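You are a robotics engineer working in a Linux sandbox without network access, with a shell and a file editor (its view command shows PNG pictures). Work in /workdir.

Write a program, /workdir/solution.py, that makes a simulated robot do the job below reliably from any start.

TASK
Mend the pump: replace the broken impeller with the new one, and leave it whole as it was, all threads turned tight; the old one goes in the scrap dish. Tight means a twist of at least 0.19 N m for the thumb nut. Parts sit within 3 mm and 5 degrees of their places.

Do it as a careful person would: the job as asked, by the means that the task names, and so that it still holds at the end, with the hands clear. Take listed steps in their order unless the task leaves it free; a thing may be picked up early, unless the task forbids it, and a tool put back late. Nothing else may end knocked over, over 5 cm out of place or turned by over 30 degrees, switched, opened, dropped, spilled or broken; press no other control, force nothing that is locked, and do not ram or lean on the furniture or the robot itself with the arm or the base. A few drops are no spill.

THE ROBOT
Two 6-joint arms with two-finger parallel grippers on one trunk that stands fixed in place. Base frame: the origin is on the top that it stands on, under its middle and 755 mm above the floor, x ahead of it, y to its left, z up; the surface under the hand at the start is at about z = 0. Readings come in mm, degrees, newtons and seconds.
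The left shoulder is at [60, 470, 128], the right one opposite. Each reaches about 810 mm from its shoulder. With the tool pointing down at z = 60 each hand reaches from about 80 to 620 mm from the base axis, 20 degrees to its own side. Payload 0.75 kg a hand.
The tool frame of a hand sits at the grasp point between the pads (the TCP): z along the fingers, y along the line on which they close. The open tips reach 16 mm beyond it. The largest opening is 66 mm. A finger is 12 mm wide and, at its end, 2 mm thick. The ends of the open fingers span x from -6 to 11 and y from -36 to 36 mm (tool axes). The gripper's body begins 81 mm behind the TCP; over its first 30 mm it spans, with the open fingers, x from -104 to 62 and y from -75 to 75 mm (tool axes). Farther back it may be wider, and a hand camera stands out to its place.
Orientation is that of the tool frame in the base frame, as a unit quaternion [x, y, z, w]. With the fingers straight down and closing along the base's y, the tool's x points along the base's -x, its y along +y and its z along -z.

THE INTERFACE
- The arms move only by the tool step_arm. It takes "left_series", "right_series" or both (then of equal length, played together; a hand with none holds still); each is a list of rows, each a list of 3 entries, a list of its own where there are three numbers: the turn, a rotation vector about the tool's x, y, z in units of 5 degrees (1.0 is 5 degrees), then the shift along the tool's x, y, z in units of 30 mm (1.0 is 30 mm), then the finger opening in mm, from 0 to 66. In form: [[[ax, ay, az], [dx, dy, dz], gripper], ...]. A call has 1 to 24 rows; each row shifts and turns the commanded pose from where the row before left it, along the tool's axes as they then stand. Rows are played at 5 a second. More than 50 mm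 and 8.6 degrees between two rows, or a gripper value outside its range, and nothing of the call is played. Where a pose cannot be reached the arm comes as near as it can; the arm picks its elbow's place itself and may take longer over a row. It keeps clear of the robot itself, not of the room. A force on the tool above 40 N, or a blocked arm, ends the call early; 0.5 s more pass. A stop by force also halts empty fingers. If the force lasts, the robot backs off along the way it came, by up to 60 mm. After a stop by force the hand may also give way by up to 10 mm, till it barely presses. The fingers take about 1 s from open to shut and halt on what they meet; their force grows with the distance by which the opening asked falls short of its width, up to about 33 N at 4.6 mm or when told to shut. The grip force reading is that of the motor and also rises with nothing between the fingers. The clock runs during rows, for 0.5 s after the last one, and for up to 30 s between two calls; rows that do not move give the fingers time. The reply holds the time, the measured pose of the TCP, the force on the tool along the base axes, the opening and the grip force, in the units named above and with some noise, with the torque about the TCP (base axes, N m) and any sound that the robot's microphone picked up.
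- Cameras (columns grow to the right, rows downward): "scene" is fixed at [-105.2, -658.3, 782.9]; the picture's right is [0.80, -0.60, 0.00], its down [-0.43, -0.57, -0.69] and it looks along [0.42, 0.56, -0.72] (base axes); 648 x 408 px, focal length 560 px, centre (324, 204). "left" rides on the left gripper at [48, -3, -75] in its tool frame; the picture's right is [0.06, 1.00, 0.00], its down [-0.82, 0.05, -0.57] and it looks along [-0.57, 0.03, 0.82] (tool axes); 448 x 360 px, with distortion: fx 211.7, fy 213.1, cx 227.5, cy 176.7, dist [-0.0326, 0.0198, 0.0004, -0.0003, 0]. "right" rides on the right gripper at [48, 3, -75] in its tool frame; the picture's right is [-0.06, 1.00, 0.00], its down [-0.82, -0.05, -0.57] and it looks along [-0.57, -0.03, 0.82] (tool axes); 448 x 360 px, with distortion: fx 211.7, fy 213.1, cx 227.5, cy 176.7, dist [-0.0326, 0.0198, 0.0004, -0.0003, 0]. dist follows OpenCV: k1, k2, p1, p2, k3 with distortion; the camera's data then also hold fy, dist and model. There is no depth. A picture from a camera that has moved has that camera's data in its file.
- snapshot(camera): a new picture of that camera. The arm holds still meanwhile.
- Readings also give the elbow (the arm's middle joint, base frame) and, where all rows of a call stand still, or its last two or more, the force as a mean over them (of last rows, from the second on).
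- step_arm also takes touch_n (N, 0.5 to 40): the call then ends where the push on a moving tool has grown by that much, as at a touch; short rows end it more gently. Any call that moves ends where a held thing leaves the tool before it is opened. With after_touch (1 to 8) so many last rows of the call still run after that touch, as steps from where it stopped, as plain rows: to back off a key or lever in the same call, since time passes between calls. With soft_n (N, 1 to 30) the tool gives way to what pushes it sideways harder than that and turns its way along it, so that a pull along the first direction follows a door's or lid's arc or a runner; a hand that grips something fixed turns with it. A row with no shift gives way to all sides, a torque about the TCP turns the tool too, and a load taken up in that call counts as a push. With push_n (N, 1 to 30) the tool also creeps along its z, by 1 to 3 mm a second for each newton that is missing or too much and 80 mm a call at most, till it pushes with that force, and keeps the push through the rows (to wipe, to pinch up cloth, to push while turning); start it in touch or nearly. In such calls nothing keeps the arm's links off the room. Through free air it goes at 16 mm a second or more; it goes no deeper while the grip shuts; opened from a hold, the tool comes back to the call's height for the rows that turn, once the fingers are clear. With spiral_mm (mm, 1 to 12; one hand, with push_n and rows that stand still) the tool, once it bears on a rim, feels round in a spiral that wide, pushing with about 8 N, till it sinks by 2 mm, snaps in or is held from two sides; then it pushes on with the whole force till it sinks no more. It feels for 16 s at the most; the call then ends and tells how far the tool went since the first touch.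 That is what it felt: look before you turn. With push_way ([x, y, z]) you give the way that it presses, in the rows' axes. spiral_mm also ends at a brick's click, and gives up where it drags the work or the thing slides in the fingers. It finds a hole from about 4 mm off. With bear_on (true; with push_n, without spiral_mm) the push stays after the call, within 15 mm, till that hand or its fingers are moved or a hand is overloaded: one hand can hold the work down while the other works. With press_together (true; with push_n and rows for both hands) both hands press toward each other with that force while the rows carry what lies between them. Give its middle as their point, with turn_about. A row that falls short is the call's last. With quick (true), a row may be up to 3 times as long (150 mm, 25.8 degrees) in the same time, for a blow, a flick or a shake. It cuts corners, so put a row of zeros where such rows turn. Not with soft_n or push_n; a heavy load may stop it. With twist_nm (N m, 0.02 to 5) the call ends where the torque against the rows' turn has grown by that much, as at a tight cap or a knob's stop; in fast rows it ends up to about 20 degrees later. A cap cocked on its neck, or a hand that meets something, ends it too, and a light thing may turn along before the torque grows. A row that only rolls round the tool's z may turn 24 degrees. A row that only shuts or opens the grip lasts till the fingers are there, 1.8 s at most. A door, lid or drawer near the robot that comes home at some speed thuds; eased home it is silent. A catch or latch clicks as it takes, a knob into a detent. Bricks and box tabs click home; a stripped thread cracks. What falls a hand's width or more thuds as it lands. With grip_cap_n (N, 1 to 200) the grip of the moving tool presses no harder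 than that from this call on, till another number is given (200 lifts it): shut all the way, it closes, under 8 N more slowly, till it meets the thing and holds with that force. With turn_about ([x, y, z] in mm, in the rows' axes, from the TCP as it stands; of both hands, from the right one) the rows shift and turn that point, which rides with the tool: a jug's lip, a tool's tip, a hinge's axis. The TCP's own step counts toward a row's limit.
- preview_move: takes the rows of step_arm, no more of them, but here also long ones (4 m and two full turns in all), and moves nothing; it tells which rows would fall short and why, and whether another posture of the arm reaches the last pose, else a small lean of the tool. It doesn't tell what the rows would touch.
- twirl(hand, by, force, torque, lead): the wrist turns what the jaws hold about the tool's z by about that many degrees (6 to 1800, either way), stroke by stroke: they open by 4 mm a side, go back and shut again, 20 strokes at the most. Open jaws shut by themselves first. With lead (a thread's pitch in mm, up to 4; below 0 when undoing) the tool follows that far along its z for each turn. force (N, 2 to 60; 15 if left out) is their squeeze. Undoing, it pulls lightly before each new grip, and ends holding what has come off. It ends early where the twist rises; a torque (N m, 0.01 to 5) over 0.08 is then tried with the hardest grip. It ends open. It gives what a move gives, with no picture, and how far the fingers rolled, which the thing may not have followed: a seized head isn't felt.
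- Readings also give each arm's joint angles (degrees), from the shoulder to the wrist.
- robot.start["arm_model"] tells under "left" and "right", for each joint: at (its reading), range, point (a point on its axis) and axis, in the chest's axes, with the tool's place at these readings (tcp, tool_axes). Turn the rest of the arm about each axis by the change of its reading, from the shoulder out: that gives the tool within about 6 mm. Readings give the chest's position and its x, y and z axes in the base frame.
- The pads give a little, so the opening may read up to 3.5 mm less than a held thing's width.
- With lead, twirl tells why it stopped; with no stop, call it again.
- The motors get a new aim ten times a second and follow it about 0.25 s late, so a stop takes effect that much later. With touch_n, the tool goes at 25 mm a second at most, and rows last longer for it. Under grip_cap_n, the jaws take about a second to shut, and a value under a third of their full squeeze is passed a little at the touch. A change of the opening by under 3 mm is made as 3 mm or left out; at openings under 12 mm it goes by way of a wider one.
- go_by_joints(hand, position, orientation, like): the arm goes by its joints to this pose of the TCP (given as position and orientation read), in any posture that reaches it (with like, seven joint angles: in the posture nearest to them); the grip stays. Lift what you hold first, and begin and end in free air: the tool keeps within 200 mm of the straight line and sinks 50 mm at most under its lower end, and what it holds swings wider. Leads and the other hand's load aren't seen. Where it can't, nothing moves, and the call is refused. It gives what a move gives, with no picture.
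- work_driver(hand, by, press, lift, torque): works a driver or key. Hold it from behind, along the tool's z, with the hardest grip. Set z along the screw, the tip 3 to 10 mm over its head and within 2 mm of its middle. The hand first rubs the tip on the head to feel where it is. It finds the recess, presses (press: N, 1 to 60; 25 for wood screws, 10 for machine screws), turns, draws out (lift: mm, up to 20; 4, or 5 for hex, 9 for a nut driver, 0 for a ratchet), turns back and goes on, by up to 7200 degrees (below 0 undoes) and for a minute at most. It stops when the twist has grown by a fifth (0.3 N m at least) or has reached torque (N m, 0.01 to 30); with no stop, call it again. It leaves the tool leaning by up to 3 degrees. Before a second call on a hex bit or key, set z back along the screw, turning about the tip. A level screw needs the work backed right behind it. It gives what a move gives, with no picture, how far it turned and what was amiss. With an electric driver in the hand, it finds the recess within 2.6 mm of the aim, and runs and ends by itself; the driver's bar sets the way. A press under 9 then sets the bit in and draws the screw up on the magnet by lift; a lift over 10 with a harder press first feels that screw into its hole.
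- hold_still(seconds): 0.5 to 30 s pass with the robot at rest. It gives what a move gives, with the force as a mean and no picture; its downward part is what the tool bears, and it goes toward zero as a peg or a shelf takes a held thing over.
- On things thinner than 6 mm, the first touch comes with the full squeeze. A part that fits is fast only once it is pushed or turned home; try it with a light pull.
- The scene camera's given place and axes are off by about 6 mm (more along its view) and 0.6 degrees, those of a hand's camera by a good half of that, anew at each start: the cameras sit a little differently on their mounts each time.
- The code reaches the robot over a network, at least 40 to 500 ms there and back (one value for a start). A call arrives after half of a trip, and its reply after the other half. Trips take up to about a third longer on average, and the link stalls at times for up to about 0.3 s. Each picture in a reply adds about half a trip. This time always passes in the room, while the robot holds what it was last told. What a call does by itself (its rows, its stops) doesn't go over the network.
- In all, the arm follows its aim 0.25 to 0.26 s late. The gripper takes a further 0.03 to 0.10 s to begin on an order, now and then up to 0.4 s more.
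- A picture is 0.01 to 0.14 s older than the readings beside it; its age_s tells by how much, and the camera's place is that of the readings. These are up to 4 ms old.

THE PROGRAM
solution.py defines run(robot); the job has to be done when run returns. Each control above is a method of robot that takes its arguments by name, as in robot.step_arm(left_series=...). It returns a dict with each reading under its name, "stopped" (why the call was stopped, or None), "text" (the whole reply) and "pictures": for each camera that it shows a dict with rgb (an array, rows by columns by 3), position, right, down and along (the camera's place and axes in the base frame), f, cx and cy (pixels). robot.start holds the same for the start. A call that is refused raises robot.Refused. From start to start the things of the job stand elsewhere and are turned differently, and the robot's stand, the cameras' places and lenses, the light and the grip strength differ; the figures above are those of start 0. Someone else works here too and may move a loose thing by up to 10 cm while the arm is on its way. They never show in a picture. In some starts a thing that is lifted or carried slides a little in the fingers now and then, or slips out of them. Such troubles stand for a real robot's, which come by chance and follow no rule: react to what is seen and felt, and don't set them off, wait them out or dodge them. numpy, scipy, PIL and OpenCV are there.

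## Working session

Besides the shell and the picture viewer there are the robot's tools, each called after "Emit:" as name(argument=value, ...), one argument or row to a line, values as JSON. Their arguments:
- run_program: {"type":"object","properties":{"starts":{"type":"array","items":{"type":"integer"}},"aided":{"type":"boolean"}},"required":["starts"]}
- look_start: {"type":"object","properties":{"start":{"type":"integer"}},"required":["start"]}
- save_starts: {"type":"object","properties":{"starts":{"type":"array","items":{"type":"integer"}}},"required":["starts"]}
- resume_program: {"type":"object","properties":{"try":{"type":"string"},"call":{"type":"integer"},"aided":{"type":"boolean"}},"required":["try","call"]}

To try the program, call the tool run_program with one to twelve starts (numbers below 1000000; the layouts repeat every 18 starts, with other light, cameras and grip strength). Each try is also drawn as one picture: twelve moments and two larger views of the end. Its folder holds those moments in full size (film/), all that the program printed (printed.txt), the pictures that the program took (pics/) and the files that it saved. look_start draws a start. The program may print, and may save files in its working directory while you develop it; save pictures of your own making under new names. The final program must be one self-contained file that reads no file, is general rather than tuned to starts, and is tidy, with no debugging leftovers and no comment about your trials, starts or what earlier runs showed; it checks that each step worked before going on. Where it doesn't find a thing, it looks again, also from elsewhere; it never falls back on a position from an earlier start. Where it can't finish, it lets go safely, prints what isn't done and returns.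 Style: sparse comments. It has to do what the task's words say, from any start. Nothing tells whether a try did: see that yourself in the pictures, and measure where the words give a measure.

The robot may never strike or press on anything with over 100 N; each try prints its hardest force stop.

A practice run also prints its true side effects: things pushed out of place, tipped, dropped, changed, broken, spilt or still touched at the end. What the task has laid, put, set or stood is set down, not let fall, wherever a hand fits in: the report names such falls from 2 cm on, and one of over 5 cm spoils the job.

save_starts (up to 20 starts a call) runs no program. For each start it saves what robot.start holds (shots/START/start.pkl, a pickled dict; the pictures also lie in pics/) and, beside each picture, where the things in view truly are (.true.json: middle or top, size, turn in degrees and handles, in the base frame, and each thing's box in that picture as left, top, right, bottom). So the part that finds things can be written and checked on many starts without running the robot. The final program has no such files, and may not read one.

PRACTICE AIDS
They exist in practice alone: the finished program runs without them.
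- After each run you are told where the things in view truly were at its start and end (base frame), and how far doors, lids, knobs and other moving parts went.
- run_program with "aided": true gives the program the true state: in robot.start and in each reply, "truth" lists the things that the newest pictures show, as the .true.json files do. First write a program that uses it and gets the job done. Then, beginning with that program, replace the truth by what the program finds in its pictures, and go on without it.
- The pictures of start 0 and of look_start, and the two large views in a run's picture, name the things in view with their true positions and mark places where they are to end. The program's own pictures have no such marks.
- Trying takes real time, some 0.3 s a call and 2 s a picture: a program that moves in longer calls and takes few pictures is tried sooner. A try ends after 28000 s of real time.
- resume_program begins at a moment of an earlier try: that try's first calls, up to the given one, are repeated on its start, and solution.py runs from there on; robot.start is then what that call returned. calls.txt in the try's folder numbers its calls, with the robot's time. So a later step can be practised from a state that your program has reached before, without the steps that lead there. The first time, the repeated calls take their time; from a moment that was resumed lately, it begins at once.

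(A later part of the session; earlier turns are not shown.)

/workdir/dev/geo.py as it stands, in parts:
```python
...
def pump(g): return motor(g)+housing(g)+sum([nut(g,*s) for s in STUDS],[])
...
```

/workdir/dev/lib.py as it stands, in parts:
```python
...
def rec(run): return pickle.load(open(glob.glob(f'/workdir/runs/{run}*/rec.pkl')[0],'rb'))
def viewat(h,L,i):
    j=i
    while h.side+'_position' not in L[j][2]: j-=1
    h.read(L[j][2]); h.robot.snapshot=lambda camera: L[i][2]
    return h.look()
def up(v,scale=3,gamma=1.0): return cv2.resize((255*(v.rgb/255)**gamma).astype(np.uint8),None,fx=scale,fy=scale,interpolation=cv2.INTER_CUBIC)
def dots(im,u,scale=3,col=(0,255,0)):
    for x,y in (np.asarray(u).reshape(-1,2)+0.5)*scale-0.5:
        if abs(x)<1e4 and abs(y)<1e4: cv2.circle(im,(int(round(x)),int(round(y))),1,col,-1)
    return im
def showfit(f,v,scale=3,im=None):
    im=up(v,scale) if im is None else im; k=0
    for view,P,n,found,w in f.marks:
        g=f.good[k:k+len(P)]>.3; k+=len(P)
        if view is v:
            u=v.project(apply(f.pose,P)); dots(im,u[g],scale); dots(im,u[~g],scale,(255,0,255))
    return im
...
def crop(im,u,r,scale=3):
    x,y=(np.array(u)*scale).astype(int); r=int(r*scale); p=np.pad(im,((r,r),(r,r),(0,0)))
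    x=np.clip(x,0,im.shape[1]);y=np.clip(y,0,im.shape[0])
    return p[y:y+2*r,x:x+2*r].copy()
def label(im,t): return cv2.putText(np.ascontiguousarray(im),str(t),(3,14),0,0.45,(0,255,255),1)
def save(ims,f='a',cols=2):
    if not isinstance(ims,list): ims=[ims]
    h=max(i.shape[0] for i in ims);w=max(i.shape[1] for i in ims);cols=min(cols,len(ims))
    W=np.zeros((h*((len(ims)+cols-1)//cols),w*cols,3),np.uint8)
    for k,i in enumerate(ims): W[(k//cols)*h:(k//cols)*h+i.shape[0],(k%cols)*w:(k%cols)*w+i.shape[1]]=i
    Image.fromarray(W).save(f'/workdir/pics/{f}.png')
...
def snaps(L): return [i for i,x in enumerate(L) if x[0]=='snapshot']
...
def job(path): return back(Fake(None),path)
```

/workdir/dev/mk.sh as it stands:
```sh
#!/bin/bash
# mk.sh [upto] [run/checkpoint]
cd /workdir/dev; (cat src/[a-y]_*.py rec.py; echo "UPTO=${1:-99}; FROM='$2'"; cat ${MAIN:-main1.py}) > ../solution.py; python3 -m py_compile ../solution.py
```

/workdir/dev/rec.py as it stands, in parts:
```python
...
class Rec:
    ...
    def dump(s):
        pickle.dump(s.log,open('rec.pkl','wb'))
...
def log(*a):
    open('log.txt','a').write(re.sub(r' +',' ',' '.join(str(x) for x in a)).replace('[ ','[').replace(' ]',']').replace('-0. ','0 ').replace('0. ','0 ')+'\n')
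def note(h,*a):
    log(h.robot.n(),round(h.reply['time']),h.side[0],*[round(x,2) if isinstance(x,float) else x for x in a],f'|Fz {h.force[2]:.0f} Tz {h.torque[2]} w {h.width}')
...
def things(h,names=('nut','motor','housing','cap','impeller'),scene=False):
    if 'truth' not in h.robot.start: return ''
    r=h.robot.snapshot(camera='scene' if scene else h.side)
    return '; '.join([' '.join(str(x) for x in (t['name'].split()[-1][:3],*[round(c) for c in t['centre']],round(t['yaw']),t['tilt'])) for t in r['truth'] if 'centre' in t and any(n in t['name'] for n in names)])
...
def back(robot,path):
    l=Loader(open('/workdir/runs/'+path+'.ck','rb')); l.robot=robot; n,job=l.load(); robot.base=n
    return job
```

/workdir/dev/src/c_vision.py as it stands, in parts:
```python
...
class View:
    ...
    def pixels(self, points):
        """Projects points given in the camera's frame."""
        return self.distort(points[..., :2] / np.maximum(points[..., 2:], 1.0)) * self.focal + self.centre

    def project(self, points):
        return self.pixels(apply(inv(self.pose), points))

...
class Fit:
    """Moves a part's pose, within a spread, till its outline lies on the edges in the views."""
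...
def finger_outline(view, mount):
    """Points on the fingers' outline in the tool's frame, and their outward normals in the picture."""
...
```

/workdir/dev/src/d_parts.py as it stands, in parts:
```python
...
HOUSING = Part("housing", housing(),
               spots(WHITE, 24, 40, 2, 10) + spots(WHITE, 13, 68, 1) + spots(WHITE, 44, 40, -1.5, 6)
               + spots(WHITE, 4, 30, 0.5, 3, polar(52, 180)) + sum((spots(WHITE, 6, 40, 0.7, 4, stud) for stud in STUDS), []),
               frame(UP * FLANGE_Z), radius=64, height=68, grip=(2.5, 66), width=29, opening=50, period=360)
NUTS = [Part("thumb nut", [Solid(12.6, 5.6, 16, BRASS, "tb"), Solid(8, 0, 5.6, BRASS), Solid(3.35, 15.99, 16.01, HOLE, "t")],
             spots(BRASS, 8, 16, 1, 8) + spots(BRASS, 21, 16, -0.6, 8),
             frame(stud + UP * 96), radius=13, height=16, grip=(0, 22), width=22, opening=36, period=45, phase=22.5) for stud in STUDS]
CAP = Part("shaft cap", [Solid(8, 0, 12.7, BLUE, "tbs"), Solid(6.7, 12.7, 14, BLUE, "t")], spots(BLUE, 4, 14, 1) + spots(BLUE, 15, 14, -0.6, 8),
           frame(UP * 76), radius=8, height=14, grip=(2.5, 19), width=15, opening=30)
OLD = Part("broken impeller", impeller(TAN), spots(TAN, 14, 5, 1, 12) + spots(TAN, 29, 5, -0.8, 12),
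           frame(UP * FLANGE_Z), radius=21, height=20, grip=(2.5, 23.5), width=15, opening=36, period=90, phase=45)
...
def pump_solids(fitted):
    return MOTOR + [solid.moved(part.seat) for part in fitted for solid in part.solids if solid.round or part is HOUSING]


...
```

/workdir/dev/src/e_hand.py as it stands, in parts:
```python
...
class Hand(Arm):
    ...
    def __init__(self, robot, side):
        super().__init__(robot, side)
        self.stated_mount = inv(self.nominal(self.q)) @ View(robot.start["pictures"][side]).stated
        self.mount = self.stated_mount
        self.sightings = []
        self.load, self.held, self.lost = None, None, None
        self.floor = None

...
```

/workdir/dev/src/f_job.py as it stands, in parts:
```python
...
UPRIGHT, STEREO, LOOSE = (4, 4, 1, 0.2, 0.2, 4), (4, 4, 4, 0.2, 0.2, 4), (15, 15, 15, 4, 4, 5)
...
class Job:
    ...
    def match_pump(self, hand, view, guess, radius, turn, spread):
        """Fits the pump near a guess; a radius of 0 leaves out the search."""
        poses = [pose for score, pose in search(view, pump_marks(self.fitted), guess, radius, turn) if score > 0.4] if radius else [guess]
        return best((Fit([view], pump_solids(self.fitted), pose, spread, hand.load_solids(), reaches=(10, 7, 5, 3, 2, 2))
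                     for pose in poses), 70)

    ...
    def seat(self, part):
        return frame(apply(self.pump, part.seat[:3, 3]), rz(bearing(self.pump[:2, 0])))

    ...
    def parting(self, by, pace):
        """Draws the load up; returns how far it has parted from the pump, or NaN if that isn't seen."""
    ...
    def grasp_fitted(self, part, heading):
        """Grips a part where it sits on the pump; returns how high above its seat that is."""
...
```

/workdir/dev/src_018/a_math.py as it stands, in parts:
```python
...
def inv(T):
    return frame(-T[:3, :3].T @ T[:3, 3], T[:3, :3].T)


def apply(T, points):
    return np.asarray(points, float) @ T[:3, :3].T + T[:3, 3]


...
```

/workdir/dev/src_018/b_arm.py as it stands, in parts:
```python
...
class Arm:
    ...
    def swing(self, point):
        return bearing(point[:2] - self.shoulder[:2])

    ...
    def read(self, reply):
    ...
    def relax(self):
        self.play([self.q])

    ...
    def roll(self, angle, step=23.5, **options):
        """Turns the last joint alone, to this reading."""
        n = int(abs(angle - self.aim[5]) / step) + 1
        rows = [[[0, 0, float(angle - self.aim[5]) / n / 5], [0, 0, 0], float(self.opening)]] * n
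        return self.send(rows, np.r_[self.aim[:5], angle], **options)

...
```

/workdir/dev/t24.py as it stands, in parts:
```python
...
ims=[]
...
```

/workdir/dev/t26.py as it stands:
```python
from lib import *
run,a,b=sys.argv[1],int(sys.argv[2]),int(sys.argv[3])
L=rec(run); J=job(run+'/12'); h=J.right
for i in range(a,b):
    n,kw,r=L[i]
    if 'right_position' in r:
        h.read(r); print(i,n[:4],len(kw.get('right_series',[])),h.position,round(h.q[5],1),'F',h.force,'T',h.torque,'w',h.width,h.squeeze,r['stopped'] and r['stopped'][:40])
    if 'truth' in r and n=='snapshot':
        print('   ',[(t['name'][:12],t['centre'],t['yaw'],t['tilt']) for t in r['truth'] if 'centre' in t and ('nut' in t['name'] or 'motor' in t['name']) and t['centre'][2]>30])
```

View /workdir/runs/020_start4/film.png

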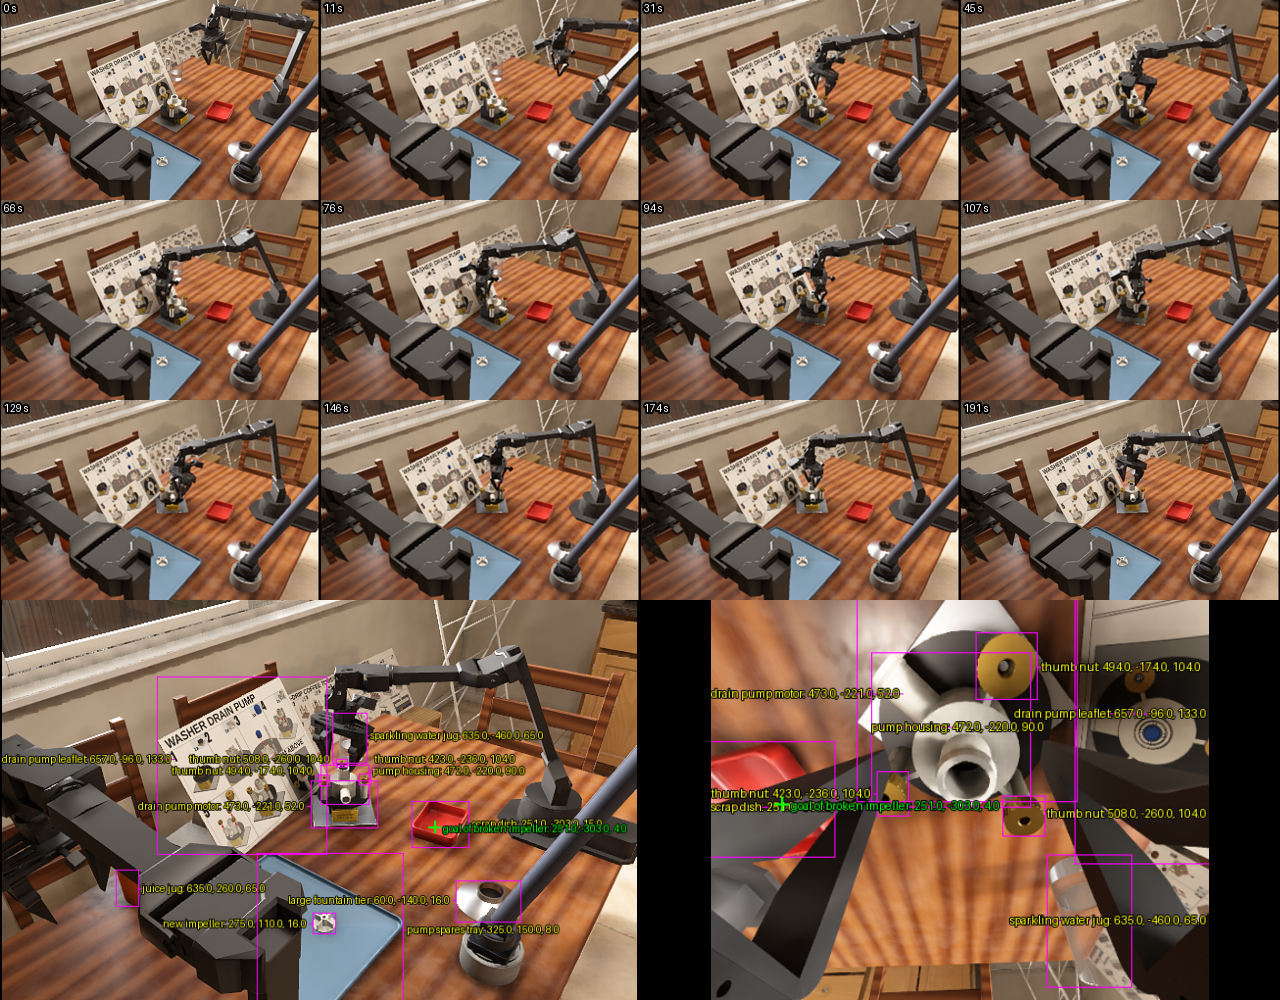

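```bash
cd /workdir/dev; head -11 ../runs/020_start4/log.txt | cut -d'|' -f1; grep -h -E "r mount|r calibrated" ../runs/0{18,20}*/log.txt | cut -d'|' -f1; sed -i "s#J=job(run+'/12')#J=job(run+'/'+(sys.argv[4] if len(sys.argv)>4 else '12'))#" t26.py; python3 t26.py 020_start4 40 56 1 | cut -c1-150; cat > t35.py <<'E'
from lib import *
J=job('020_start4/1'); L=rec('020_start4'); h=J.right; ims=[]
for i in snaps(L)[:4]:
    v=viewat(h,L,i); im=up(v,2); P,n=finger_outline(v,h.finger_mount); dots(im,v.pixels(apply(inv(h.finger_mount),P)),2); ims.append(im[250:])
save(ims,'a',2)
E
python3 t35.py
```

```text
15 18 r mount 0.93 [-4.48 1.59 12.08 1.33 -0.13 2.09] 
18 23 r sighted 421 0.88 [-2.46 6.73 -3.52 -0.39 0.5 -0.08] 
21 27 r sighted 481 0.91 [-5.07 -2.38 0.94 -0.35 -1.06 -0.01] 
23 31 r sighted 372 0.83 [0.64 -1.62 0.19 0.48 -0.19 -0.05] 
25 35 r sighted 292 0.92 [1.69 1.78 0.03 0.12 -0.03 0.04] 
27 39 r sighted 438 0.87 [0.81 0.96 0.06 -0.14 0.02 0.05] 
29 41 r sighted 536 0.89 [0.16 0.61 0.02 0.07 -0.14 0.11] 
31 45 r sighted 323 0.95 [-0.1 0.11 0.2 -0.23 -0.14 0.07] 
33 47 r sighted 481 0.93 [0.15 -0.02 -0.09 0.07 0.04 -0.05] 
35 50 r sighted 348 0.91 [0.12 -0.02 0.14 0.04 0.12 -0.01] 
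37 53 r sighted 500 0.9 [0.11 -0.26 -0.09 -0.17 0.08 0.02] 
15 15 r mount 1.0 [0.07 -1.94 -1.23 -0.06 0.15 0.25] 
36 47 r calibrated [0 0.7 -0.24 -2.19 2.06 1.71 0 0 -0.45 0.31 0.27] [-1.12 -0.36 -0.55 -0.17 0.23 0.04] 2.24 [229.88 -115.26 0.] 
17 25 r mount 0.98 [3.98 0.45 0.15 0.19 -0.11 0.21] 
39 60 r calibrated [0 0.32 -0.26 3.62 3.83 0.54 0 0 1.88 0.06 0.34] [-0.73 -0.68 -0.4 -0.19 0.08 0.06] 2.67 [338.65 -83.74 0.] 
15 17 r mount 0.99 [-0.87 -1.01 -5.15 0.12 -0.1 0.1] 
36 48 r calibrated [0 1.3 -0.37 -2.75 -0.11 0.2 0 0 1.11 0.46 0.11] [-0.96 -0.36 -0.63 -0.03 0.19 0.02] 3.24 [307.15 -133.45 0.] 
17 27 r mount 0.99 [0.11 1.05 -5.52 0.39 0 0.35] 
39 67 r calibrated [0 0.59 -0.32 -3. -1.11 -1.57 0 0 0.91 0.04 0.] [-1.05 0.32 -0.59 -0.17 0.07 -0.04] 2.19 [418.33 -112.98 0.] 
15 16 r mount 0.99 [-2.47 1.67 -3.38 0.18 -0.4 -0.] 
36 45 r calibrated [0 0.51 -0.59 -3.82 -3.83 -0.83 0 0 1.46 0.01 0.01] [0.03 -0.93 0.09 -0.16 0.28 0.06] 3.18 [382.75 -119.53 0.] 
15 18 r mount 0.98 [2.33 -1.53 0.74 -0.02 0.03 0.04] 
36 54 r calibrated [0 0.45 -0.19 1.11 -0.09 -3.12 0 0 1.34 0.19 0.18] [-0.28 0.81 -0.12 -0.2 0.3 -0.08] 2.07 [310.68 -105.52 0.] 
15 22 r mount 0.98 [0.25 3.05 2.25 0.2 -0.07 0.04] 
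37 63 r calibrated [0 0.12 -0.04 3.27 -0.16 -1.64 0 0 1.77 0.04 0.] [-0.16 -1.16 -0.18 -0.16 0.25 0.07] 1.87 [328.22 -99.7 0.] 
15 18 r mount 0.98 [-3.64 2.93 -3.1 -0.18 0.29 0.02] 
37 54 r calibrated [0 0.08 -0.2 1.54 -0.75 0.11 0 0 0.89 0.03 -0.02] [-0.98 -0.01 -0.56 -0.09 -0.11 -0.01] 2.96 [376.36 -135.37 0.] 
15 16 r mount 0.98 [-1.5 -0.81 4.56 0.15 0.12 0.09] 
36 47 r calibrated [0 0.99 0.28 0.02 1.15 -1.1 0 0 2.94 0.53 -0.06] [-1.18 -0.91 -0.67 -0.22 0.1 0.06] 3.11 [221.77 -129.72 0.] 
15 18 r mount 0.93 [-4.48 1.59 12.08 1.33 -0.13 2.09] 
37 53 r calibrated [0 0.51 -0.11 0.47 -0.36 -3.23 0 0 18.8 0.15 -0.29] [3.18 0.05 1.69 -1.15 0.32 -0.23] 3.57 [397.79 -136.81 0.] 
15 18 r mount 0.98 [-0.42 -0.94 4.27 -0.22 0.07 0.29] 
37 53 r calibrated [0 -0.29 0.6 -1.38 -0.45 1.25 0 0 2.15 -0.15 -0.02] [0.47 -0.01 0.17 -0.13 0.24 0.01] 2.15 [360.78 -123.74 0.] 
17 26 r mount 0.98 [3.96 -1.05 -2.67 0.26 -0.33 0.04] 
38 64 r calibrated [0 0.33 -0.51 -0.16 -1.32 3.72 0 0 1.04 0.03 -0.04] [-0.78 0.28 -0.42 -0.24 0.22 -0.01] 2.78 [351.99 -123.15 0.] 
    [('drain pump m', [399.0, -138.0, 52.0], -91.0, 0), ('thumb nut', [451.0, -139.0, 104.0], -91.0, 0), ('thumb nut', [378.0, -90.0, 104.0], -91.0, 0
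41 step 6 [ 450.46 -137.8   142.16] 22.2 F [3.1 1.9 6.1] T [-0.14  0.29  0.04] w 36.0 0.1 None
42 step 3 [ 450.83 -138.24  136.26] 22.3 F [18.7 15.6  3.1] T [-0.15  0.27  0.04] w 36.0 0.1 None
43 step 5 [ 449.23 -137.73  116.88] 22.5 F [3.7 1.8 5.9] T [-0.15  0.26  0.04] w 36.0 0.0 None
44 step 1 [ 448.12 -138.24  114.68] 22.4 F [-7.4 -7.7  0.4] T [ 0.19 -0.21  0.06] w 18.8 32.8 None
45 step 1 [ 448.12 -138.24  114.68] 22.4 F [3.2 2.1 1.1] T [-0.02  0.08 -0.04] w 35.7 0.0 None
46 step 7 [ 449.64 -137.54  156.46] 22.2 F [-1.  -0.6 -8. ] T [ 0.12 -0.33 -0.04] w 35.7 0.2 None
47 step 4 [ 395.46 -160.58  166.26] 15.5 F [15.2 12.7  3.2] T [-0.17  0.26 -0.05] w 65.8 0.1 None
    [('drain pump m', [399.0, -138.0, 52.0], -91.0, 0), ('thumb nut', [451.0, -139.0, 104.0], -91.0, 0), ('thumb nut', [378.0, -90.0, 104.0], -91.0, 0
49 step 6 [ 449.86 -138.61  142.06] 22.5 F [2.4 3.3 6. ] T [-0.15  0.25  0.04] w 35.7 0.0 None
50 step 3 [ 449.42 -137.65  133.77] 22.1 F [3.1 3.7 5.3] T [-0.25  0.2  -0.01] w 35.7 0.1 None
51 step 5 [ 450.43 -138.93  116.38] 22.5 F [2.1 1.1 3.7] T [-0.13  0.29  0.  ] w 35.7 0.0 None
52 step 2 [ 449.53 -138.33  116.88] 22.3 F [ 3.9  2.3 -6. ] T [ 0.13 -0.3  -0.05] w 35.7 0.1 None
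53 step 1 [ 449.14 -137.93  117.49] 22.2 F [ 7.5  5.1 -1.9] T [-0.08 -0.06  0.  ] w 19.4 33.3 None
54 step 9 [ 442.04 -130.54  121.2 ] -163.4 F [1.3 0.7 0.6] T [0.04 0.06 0.01] w 0.0 25.4 stopped in row 9 (right hand): the held 
55 step 1 [ 442.04 -130.44  121.2 ] -163.4 F [0.2 1.1 0.5] T [0.   0.1  0.02] w 0.0 26.1 None
```

View /workdir/pics/a.png

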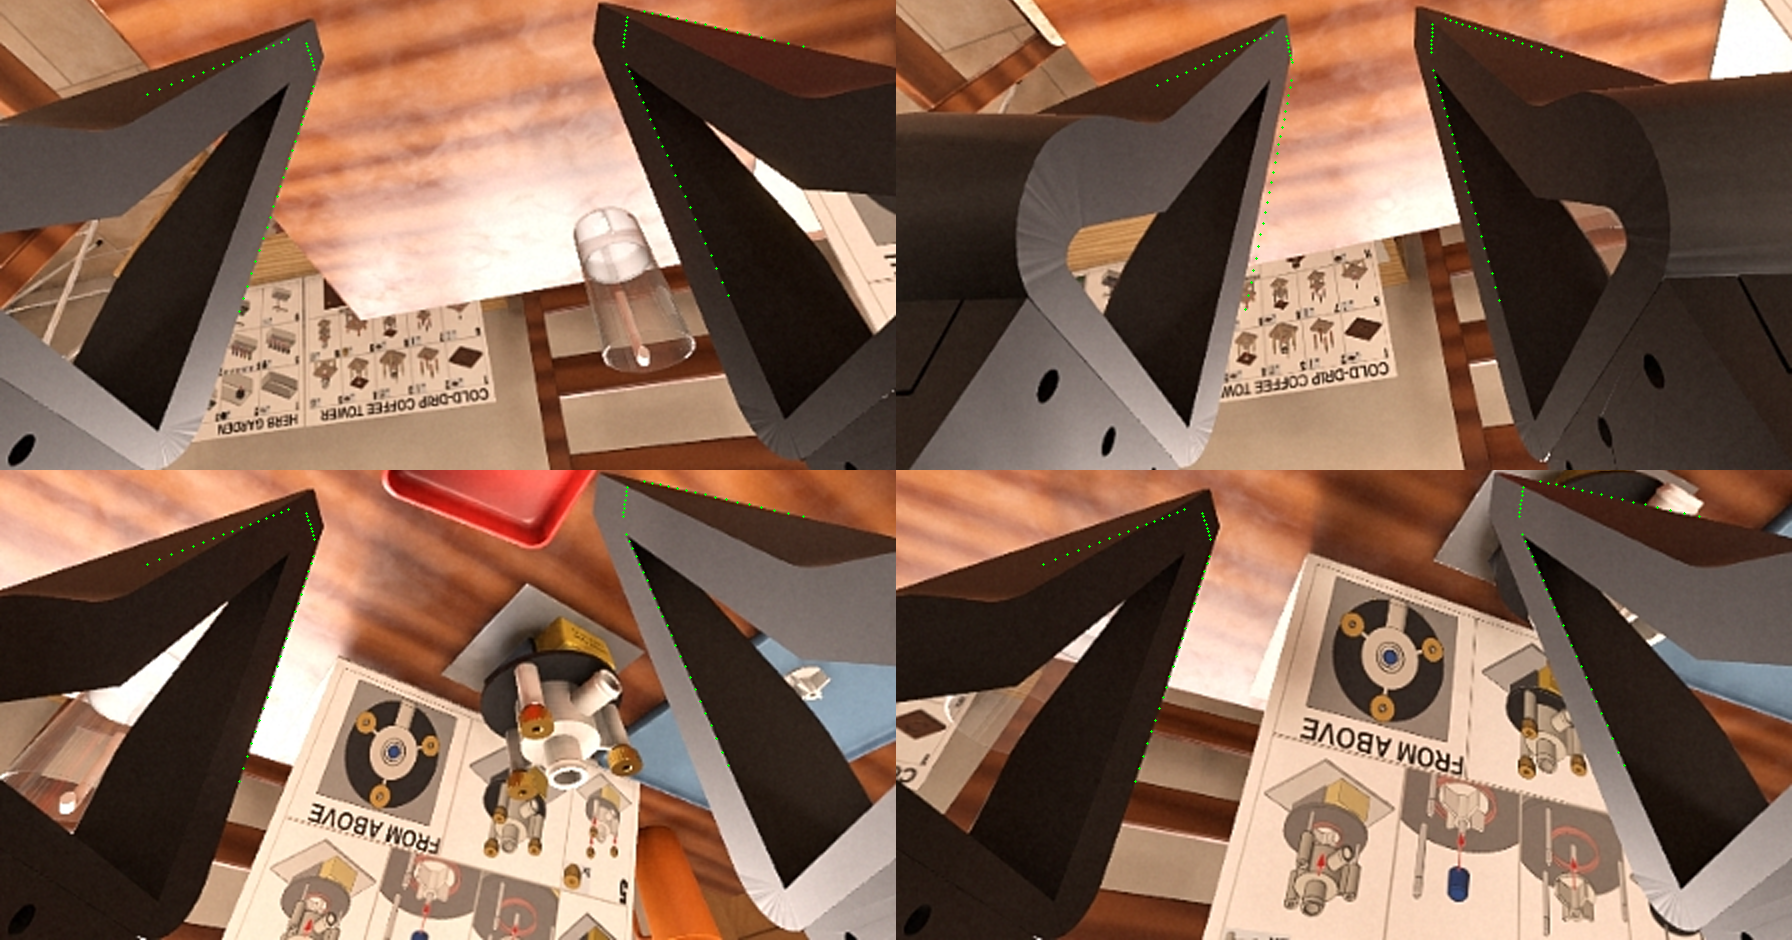

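```bash
cd /workdir/dev; sed -i "s#print('   ',\[(t\['name'\]\[:12\],#print('   ',[(#; s/h.read(r); print(i,n\[:4\]/h.read(r); print(i,n[:2]/" t26.py; python3 t26.py 020_start11 44 101 1 | cut -c1-135 | sed 's/ T \[[^ ]* *[^ ]* *\([^ ]*\) *\]/ T \1/; s/None//; s/  */ /g' | grep -vE " (66|65).. "; cat > t36.py <<'E'
from lib import *
J=job('020_start11/1'); L=rec('020_start11'); h=J.right; ims=[]; J.fitted=[OLD,CAP]
for i in (257,263):
    v=viewat(h,L,i); f=J.match_pump(h,v,J.pump,30,20,UPRIGHT) or Fit([v],pump_solids(J.fitted),J.pump,UPRIGHT); J.pump=f.pose; ims.append(showfit(f,v,2))
save(ims,'a',2)
E
python3 t36.py
```

```text
44 st 2 [ 423.84 -113.78 116.64] -1.9 F [-6.6 -5.3 -6.8] T [ 0.36 -0.24 -0.03] w 35.9 0.0 
45 st 1 [ 423.73 -113.38 117.05] -1.9 F [ 0.4 1. -0.6] T [ 0.04 -0.02 -0.01] w 22.2 33.2 
46 st 8 [ 422.74 -114.97 117.33] -169.1 F [-5.1 -2.7 0.5] T [ 0.3 -0.13 -0.01] w 22.2 32.6 
47 st 1 [ 424.65 -114.38 117.55] -169.9 F [ 4.5 4.1 -0.5] T -0.07 w 34.0 0.0 
48 st 14 [ 426.15 -114.38 120.06] 144.4 F [-7.3 -7.4 -5.9] T [ 0.2 -0.21 0.04] w 34.0 0.1 
49 st 2 [ 424.55 -114.37 120.67] 144.6 F [-4.7 -4.2 -3.3] T [ 0.25 -0.36 -0.02] w 34.0 0.0 
50 st 2 [ 423.67 -115.67 118.26] 144.2 F [2.4 2.7 5.8] T -0.06 w 34.0 0.1 
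51 st 2 [ 424.06 -114.07 117.49] 144.3 F [7.1 6.6 3.2] T 0.02 w 34.0 0.0 
52 st 1 [ 424.17 -113.47 116.31] 144.3 F [12.3 12.6 6.6] T -0.02 w 22.2 32.8 
53 st 14 [ 424.58 -113.67 117.23] -169.1 F [-10.5 -11. -0.5] T [ 0.22 -0.06 0.01] w 22.2 32.6 
54 st 1 [ 424.78 -113.97 117.12] -169.7 F [2.3 1.3 1.5] T 0. w 34.0 0.1 
55 st 14 [ 424.06 -112.97 117.21] 144.3 F [-1. -1.4 -0.8] T 0.03 w 34.0 0.0 
56 st 2 [ 424.07 -112.97 117.22] 144.4 F [5.7 7.5 1.8] T [ 0.05 0.08 -0.03] w 34.0 0.1 
57 st 2 [ 424.37 -113.47 117.11] 144.0 F [4.6 4.1 0. ] T [ 0.23 -0.12 -0.04] w 34.0 0.1 
58 st 2 [ 424.67 -114.37 117.3 ] 144.0 F [ 9.7 9. -2.2] T 0.08 w 34.0 0.1 
59 st 1 [ 424.06 -113.97 117.7 ] 144.1 F [ 9.6 10. -0.5] T 0.06 w 22.2 33.3 
60 st 14 [ 423.96 -114.27 119.29] -169.2 F [-2. -3.3 -4. ] T [ 0.11 0.16 -0.06] w 22.2 33.1 
61 st 1 [ 425.06 -114.17 120.78] -170.1 F [ 0.3 0. -5.2] T [ 0.24 -0.11 0.03] w 34.0 0.1 
62 st 14 [ 425.06 -113.97 121.8 ] 143.8 F [ 7.4 7.8 -0.9] T 0.02 w 34.0 0.1 
63 st 2 [ 422.86 -114.27 120.31] 143.7 F [11.5 10.8 4. ] T -0.03 w 34.0 0.0 
64 st 2 [ 424.17 -114.37 120.11] 143.5 F [4.9 5. 2.8] T -0.01 w 34.0 0.1 
65 st 1 [ 424.17 -113.97 119.52] 143.6 F [10.3 11.1 5.7] T -0.04 w 22.2 32.5 
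66 st 14 [ 424.26 -114.17 120.01] -169.4 F [11. 11.6 9.8] T -0.05 w 22.2 32.6 
67 st 1 [ 424.57 -114.27 120.11] -169.9 F [2.3 1.6 1.3] T -0.01 w 34.0 0.1 
68 st 14 [ 425.47 -114.27 120.11] 144.4 F [-1.1 -2.5 -1.1] T [ 0.11 -0.03 0. ] w 34.0 0.1 
69 st 2 [ 424.57 -113.88 120.03] 144.5 F [ 2.6 2.4 -1.1] T [ 0.1 -0.23 0. ] w 34.0 0.0 
70 st 1 [ 424.16 -113.68 120.22] 144.5 F [5.5 5.6 0.1] T 0. w 22.2 33.6 
71 st 14 [ 424.47 -113.87 120.94] -169.2 F [-0.4 -0.9 0.3] T [ 0.12 0.06 -0.07] w 22.2 33.2 
72 st 1 [ 424.67 -114.07 120.82] -169.7 F [1.1 1.2 1.1] T -0.01 w 34.0 0.0 
73 st 14 [ 423.46 -113.68 122.42] 144.3 F [-7.3 -6.7 -2.5] T 0. w 34.0 0.1 
74 st 1 [ 423.85 -113.98 122.62] 145.0 F [-7.8 -9.5 0.5] T [ 0.27 -0.09 0.07] w 22.2 32.8 
75 st 14 [ 423.97 -114.17 123.03] -169.1 F [8.4 7.2 7.9] T -0.03 w 22.2 32.8 
76 st 1 [ 424.16 -114.37 123.02] -169.6 F [0.7 0.7 0.8] T 0. w 34.0 0.1 
77 st 14 [ 423.86 -114.08 123.13] 144.5 F [2.1 3. 1.5] T -0.03 w 34.0 0.0 
78 st 1 [ 423.86 -114.08 123.13] 145.2 F [0.6 1.1 1.6] T 0.03 w 22.2 33.0 
79 st 14 [ 424.27 -114.17 123.53] -169.5 F [7.7 8.1 7. ] T -0.05 w 22.2 33.0 
80 st 1 [ 424.47 -114.37 123.54] -170.1 F [0. 1. 1.9] T 0. w 34.0 0.2 
81 st 14 [ 424.26 -114.07 123.33] 144.2 F [2.4 2.1 2.1] T 0. w 34.0 0.0 
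82 st 1 [ 424.16 -114.07 122.83] 144.6 F [8.1 8.1 5.3] T 0.04 w 22.2 33.0 
83 st 14 [ 423.66 -114.08 123.42] -169.2 F [8.3 7.4 5.9] T -0.04 w 22.2 32.4 
 [([376.0, -140.0, 52.0], -66.0, 0), ([423.0, -118.0, 110.0], 146.0, 2), ([337.0, -106.0, 104.0], -65.0, 0), ([376.0, -192.0, 104.0]
85 st 7 [ 424.13 -114.68 136.03] -169.4 F [8.1 7.2 4.5] T -0.02 w 0.0 25.1 stopped in row 7 (right hand): the held 
86 st 1 [ 424.03 -114.78 135.93] -169.4 F [7.5 6.9 4.2] T -0.03 w 0.0 24.8 
87 st 1 [ 424.24 -115.08 135.63] -169.5 F [7.5 6.9 3.9] T -0.02 w 34.0 0.1 
88 st 10 [ 424.27 -115.24 179.54] -169.5 F [-15. -15.5 -7.4] T [ 0.36 -0.32 0.04] w 34.0 0.1 
89 go 0 [ 424.97 -114.75 180.83] -169.5 F [8.1 7.1 5. ] T -0.01 w 34.0 0.1 
 [([376.0, -140.0, 52.0], -66.0, 0), ([424.0, -119.0, 110.0], 144.0, 0), ([337.0, -106.0, 104.0], -65.0, 0), ([376.0, -192.0, 104.0]
93 st 6 [ 426.1 -113.2 149.27] -3.1 F [2.6 3.5 6.9] T -0.02 w 35.9 0.0 
94 st 3 [ 425.61 -114.29 140.54] -3.1 F [18.8 17.7 4.4] T -0.06 w 35.9 0.2 
95 st 5 [ 425.95 -113.67 122.96] -3.1 F [2.7 2.4 6.3] T 0.01 w 35.9 0.0 
96 st 1 [ 425.04 -113.17 122.46] -3.1 F [0.7 0.1 8.1] T 0.02 w 23.7 33.1 
97 st 1 [ 425.34 -113.27 122.55] -3.2 F [-2.2 -2.7 -1.8] T 0.03 w 31.4 0.1 
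98 st 1 [ 424.55 -113.57 118.95] 11.3 F [4.3 5.1 4.7] T 0.02 w 31.4 0.0 
99 st 1 [ 424.56 -113.67 118.56] 11.5 F [-6.9 -5.4 1.1] T [ 0.12 -0.42 0.08] w 22.2 32.8 
100 st 8 [ 435.48 -123.85 118.77] -117.9 F [-1.1 -2.1 -1.8] T [ 0.13 -0.02 0.05] w 0.0 25.6 stopped in row 6 (right hand): the held 
```

View /workdir/pics/a.png

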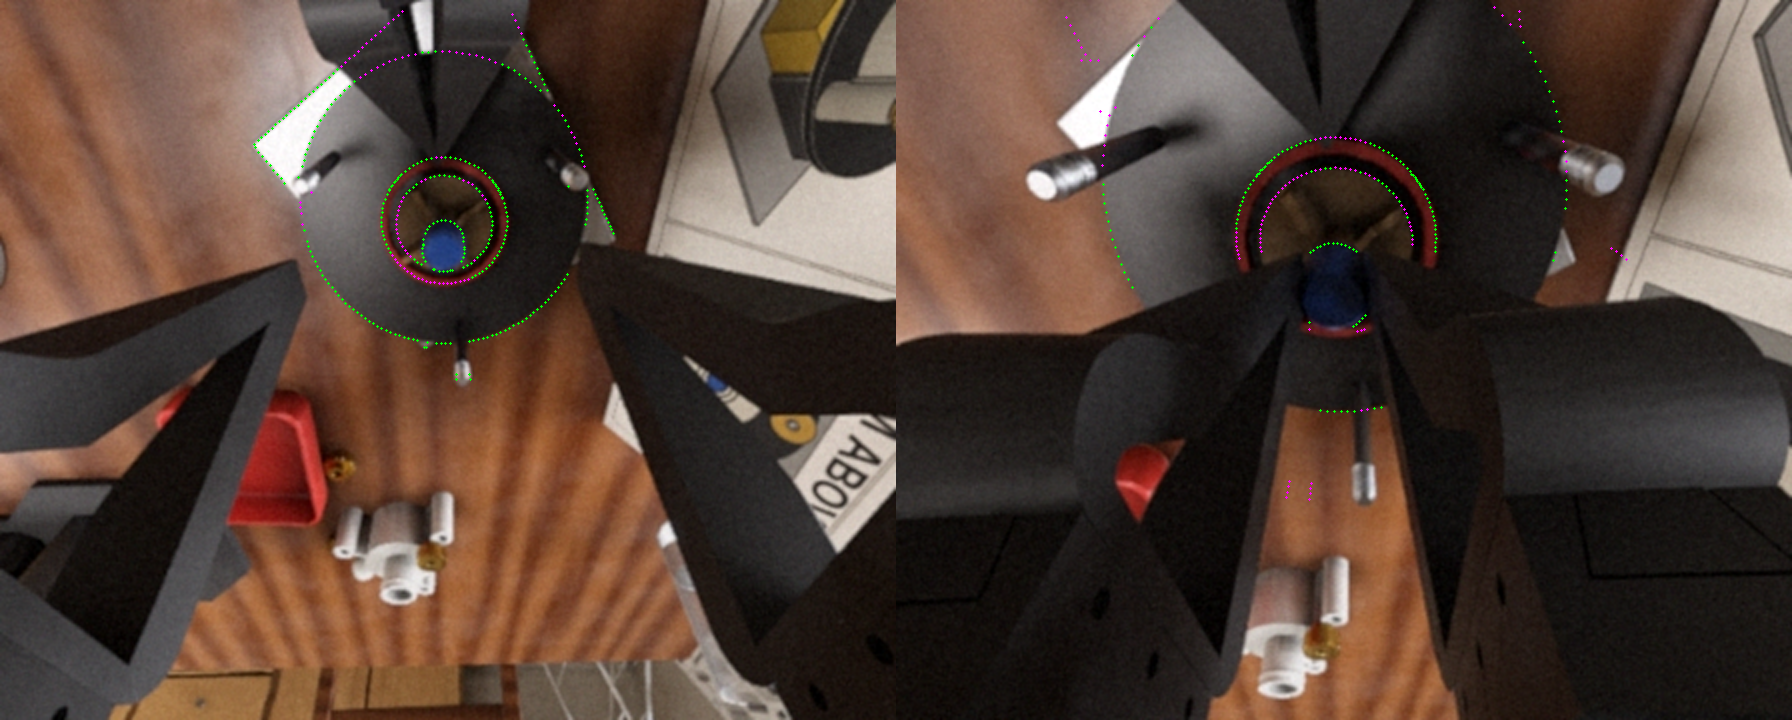

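```bash
cd /workdir/dev; python3 - <<'E'
from lib import *
L=rec('020_start11')
for i in (84,92,105,106,107):
    if 'truth' in L[i][2]: print(i,L[i][0],[(t['centre'],t['yaw'],t['tilt']) for t in L[i][2]['truth'] if 'centre' in t and ('nut' in t['name'] or 'motor' in t['name'])])
for i in (85,100): print(L[i][2]['text'][:420].replace('\n',' | '))
print(L[98][1],L[100][1]['right_series'][0],len(L[100][1]['right_series']))
for s in (3,9,11):
    L=rec(f'020_start{s}'); print(s,[ (len(x[2].get('truth',[])),x[2]['pictures']['scene']['rgb'].mean().round()) for x in L if x[0]=='snapshot' and x[1]['camera']=='scene'])
save([L[0][2]['pictures']['scene']['rgb'],[x for x in L if x[0]=='snapshot' and x[1]['camera']=='scene'][0][2]['pictures']['scene']['rgb']])
E
grep -l "held thing left" ../runs/0*/log.txt | xargs grep -c "held thing left"
```

```text
84 snapshot [([376.0, -140.0, 52.0], -66.0, 0), ([423.0, -118.0, 110.0], 146.0, 2), ([337.0, -106.0, 104.0], -65.0, 0), ([376.0, -192.0, 104.0], -65.0, 0)]
92 snapshot [([376.0, -140.0, 52.0], -66.0, 0), ([424.0, -119.0, 110.0], 144.0, 0), ([337.0, -106.0, 104.0], -65.0, 0), ([376.0, -192.0, 104.0], -65.0, 0)]
105 step_arm [([380.0, -137.0, 52.0], -58.0, 0), ([423.0, -109.0, 110.0], 134.0, 0), ([336.0, -109.0, 104.0], -58.0, 0), ([386.0, -188.0, 104.0], -58.0, 0)]
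106 snapshot [([380.0, -137.0, 52.0], -58.0, 0), ([423.0, -109.0, 110.0], 134.0, 0), ([336.0, -109.0, 104.0], -58.0, 0), ([386.0, -188.0, 104.0], -58.0, 0)]
107 step_arm [([380.0, -137.0, 52.0], -58.0, 0), ([423.0, -109.0, 110.0], 134.0, 0), ([336.0, -109.0, 104.0], -58.0, 0), ([386.0, -188.0, 104.0], -58.0, 0)]
time: 151.8 | left_position: [397.9, 469.5, 307.3] | left_orientation: [-0.001, 1.0, 0.003, -0.005] | left_contact_force: [0.3, 0.5, -0.1] | left_ft_torque: [0.0, 0.0, -0.02] | left_grip_width: 65.9 | left_gripper_force: 0.1 | left_joint angles: [0.3, -1.8, 0.0, 76.9, -0.4, 105.5, 0.3] | left_elbow: [109.8, 469.9, 429.9] | right_position: [425.5, -120.8, 134.6] | right_orientation: [0.957, 0.291, 0.008, 0.011] | right_contact_force: [8.1,
time: 177.6 | left_position: [397.9, 469.6, 307.3] | left_orientation: [-0.001, 1.0, 0.003, -0.005] | left_contact_force: [0.4, -0.5, -0.3] | left_ft_torque: [0.0, 0.01, -0.04] | left_grip_width: 65.9 | left_gripper_force: 0.0 | left_joint angles: [0.3, -1.8, 0.0, 76.9, -0.4, 105.5, 0.3] | left_elbow: [109.8, 469.9, 429.9] | right_position: [436.7, -130.0, 117.5] | right_orientation: [0.986, -0.164, 0.011, 0.02] | right_contact_force: [-1
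{'right_series': [[[0, 0, 3.0020583603377142], [0, 0, 0], 32.0]]} [[0, 0, -4.544808156398007], [0, 0, 0], 0.0] 8
3 [(0, 114.0), (0, 114.0), (0, 114.0), (0, 114.0), (0, 113.0), (0, 113.0)]
9 [(11, 101.0), (0, 101.0), (0, 101.0), (0, 100.0), (0, 100.0), (0, 100.0)]
11 [(0, 107.0), (0, 107.0), (0, 106.0), (0, 106.0)]
../runs/016_start2/log.txt:1
../runs/018_start2/log.txt:1
../runs/020_start11/log.txt:2
../runs/020_start4/log.txt:1
```

```bash
cd /workdir/dev; cat > exp13.py <<'E'
def run(robot):
    robot=Rec(robot)
    try:
        job=back(robot,FROM); hand=job.right; nut=NUTS[0]; hand.read(robot.start); hand.aim=hand.q; hand.adrift=True
        T=lambda: things(hand,('nut','motor'))[:70]
        h=job.grasp_fitted(nut, hand.swing(job.seat(nut)[:3, 3]) - 10); note(hand,'gripped',h,hand.position,T())
        hand.relax()
        for k in range(6):
            hand.roll(hand.aim[5]-5); note(hand,'roll',hand.q[5],hand.twist,hand.position)
            if abs(hand.twist)>0.3: break
        note(hand,T())
        hand.roll(hand.q[5]); note(hand,'part',job.parting(6,2),T())
        note(hand,'part',job.parting(8,2),T())
    except Exception:
        log(traceback.format_exc()); print('failed')
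    finally:
        robot.dump()
E
MAIN=exp13.py ./mk.sh 99 020_start11/1
```

```text
(no output)
```

Emit:
resume_program(
  try="020_start11",
  call=88,
  aided=true,
)

```text
start 11: the program ran to its end; ended at 185 s after 26 calls; force stops 0; side effects: pump nut1 is still touched; picture: runs/021_start11/film.png
truly, at the start (base frame, mm): drain pump motor middle [375.0, -140.0, 52.0], turned -66.0 degrees; new impeller middle [286.0, 102.0, 16.0], turned -36.0 degrees; pump housing middle [373.0, -141.0, 90.0], turned -66.0 degrees; thumb nut middle [422.0, -119.0, 104.0], turned -66.0 degrees; thumb nut middle [336.0, -105.0, 104.0], turned -66.0 degrees; thumb nut middle [373.0, -192.0, 104.0], turned -66.0 degrees; pump scrap top [227.0, -334.0, 4.0], turned -92.0 degrees; scrap dish middle [227.0, -334.0, 15.0], turned -92.0 degrees; juice jug middle [635.0, 260.0, 65.0], turned 0.0 degrees; large fountain tier middle [60.0, -140.0, 16.0], turned -81.0 degrees; drain pump leaflet middle [595.0, -100.0, 133.0], turned -90.0 degrees; sparkling water jug middle [635.0, -460.0, 65.0], turned 0.0 degrees; pump spares tray middle [325.0, 150.0, 8.0], turned -90.0 degrees
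truly, at the end (base frame, mm): drain pump motor middle [376.0, -140.0, 52.0], turned -66.0 degrees; new impeller middle [286.0, 102.0, 16.0], turned -36.0 degrees; pump housing middle [375.0, -141.0, 90.0], turned -66.0 degrees; shaft cap middle [376.0, -140.0, 83.0], turned -66.0 degrees; thumb nut middle [426.0, -116.0, 130.0], turned 145.0 degrees; thumb nut middle [337.0, -106.0, 104.0], turned -65.0 degrees; thumb nut middle [376.0, -192.0, 104.0], turned -65.0 degrees; broken impeller middle [376.0, -140.0, 66.0], turned -66.0 degrees; pump scrap top [227.0, -334.0, 4.0], turned -92.0 degrees; drain pump leaflet middle [595.0, -100.0, 133.0], turned -90.0 degrees; pump spares tray middle [325.0, 150.0, 8.0], turned -90.0 degrees; scrap dish middle [227.0, -334.0, 15.0], turned -92.0 degrees; large fountain tier middle [60.0, -140.0, 16.0], turned -81.0 degrees; juice jug middle [635.0, 260.0, 65.0], turned 0.0 degrees; sparkling water jug middle [635.0, -460.0, 65.0], turned 0.0 degrees
```

```bash
cd /workdir/runs; cut -c1-200 021_start11/log.txt
```

```text
41 165 r pump 471 0.84 [1.78 -0.32 0.1 0.02 -0.07 0.9] |Fz 4 Tz 0.05 w 65.9
41 165 r over seat thumb nut 60 0.98 5.33 |Fz 4 Tz 0.05 w 65.9
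47 173 r corners |Fz 2 Tz 0.0 w 23.7
51 176 r gripped 5.33 [424.73 -113.87 122.83] mot 376 -140 52 -66 0; nut 424 -119 110 144 0; nut 337 -106 104 -65 0; |Fz 2 Tz 0.06 w 22.2
53 178 r roll 9.08 -0.53 [424.73 -113.77 122.83] |Fz 0 Tz -0.52 w 22.2
54 178 r mot 376 -140 52 -66 0; nut 424 -119 110 145 0; nut 337 -106 104 -65 0; |Fz 0 Tz -0.52 w 22.2
56 180 r depth thumb nut 237 0.98 26.08 0.1 |Fz -0 Tz 0.05 w 22.2
58 182 r depth thumb nut 238 0.97 36.03 0.12 |Fz -1 Tz -0.01 w 22.2
59 182 r part 9.95 mot 376 -140 52 -66 0; nut 425 -117 120 145 0; nut 337 -106 104 -65 0; |Fz -1 Tz -0.01 w 22.2
60 182 r depth thumb nut 237 0.96 36.03 0.1 |Fz -1 Tz -0.01 w 22.2
62 184 r depth thumb nut 237 0.96 45.85 0.13 |Fz -4 Tz 0.01 w 22.2
63 184 r part 9.81 mot 376 -140 52 -66 0; nut 426 -116 130 145 1; nut 337 -106 104 -65 0; |Fz -4 Tz 0.01 w 22.2
```

```bash
cd /workdir/dev; cat > fallen.py <<'E'
from lib import *
import re
def samples():
    for s in (6,9,10):
        L=rec(f'020_start{s}'); J=job(f'020_start{s}/1'); h=J.right
        off=J.pump[:3,3]*[1,1,0]-np.r_[[x for x in L[0][2]['truth'] if 'motor' in x['name']][0]['centre'][:2],0]
        for l in open(f'/workdir/runs/020_start{s}/log.txt'):
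            m=re.match(r'DROP (.*?) [\d.]+ off .* at (\[.*\]) (\S+) tilt (\d+) calls (\d+) (\d+)',l)
            if m:
                part=[p for p in (NUTS[0],CAP,OLD,HOUSING) if p.name==m[1]][0]
                vs=[viewat(h,L,i) for i in snaps(L) if int(m[5])<i<=int(m[6])]
                yield s,J,part,np.array(eval(m[2]))+off,float(m[3]),int(m[4]),vs
if __name__=='__main__':
    ims=[]
    for s,J,part,c,yaw,t,vs in samples():
        if part is HOUSING: continue
        for v in vs[:3]: ims.append(label(crop(up(v,3),v.project(c),28 ,3),f'{s} {t}'))
    save(ims,'a',9)
E
python3 fallen.py
```

```text
(no output)
```

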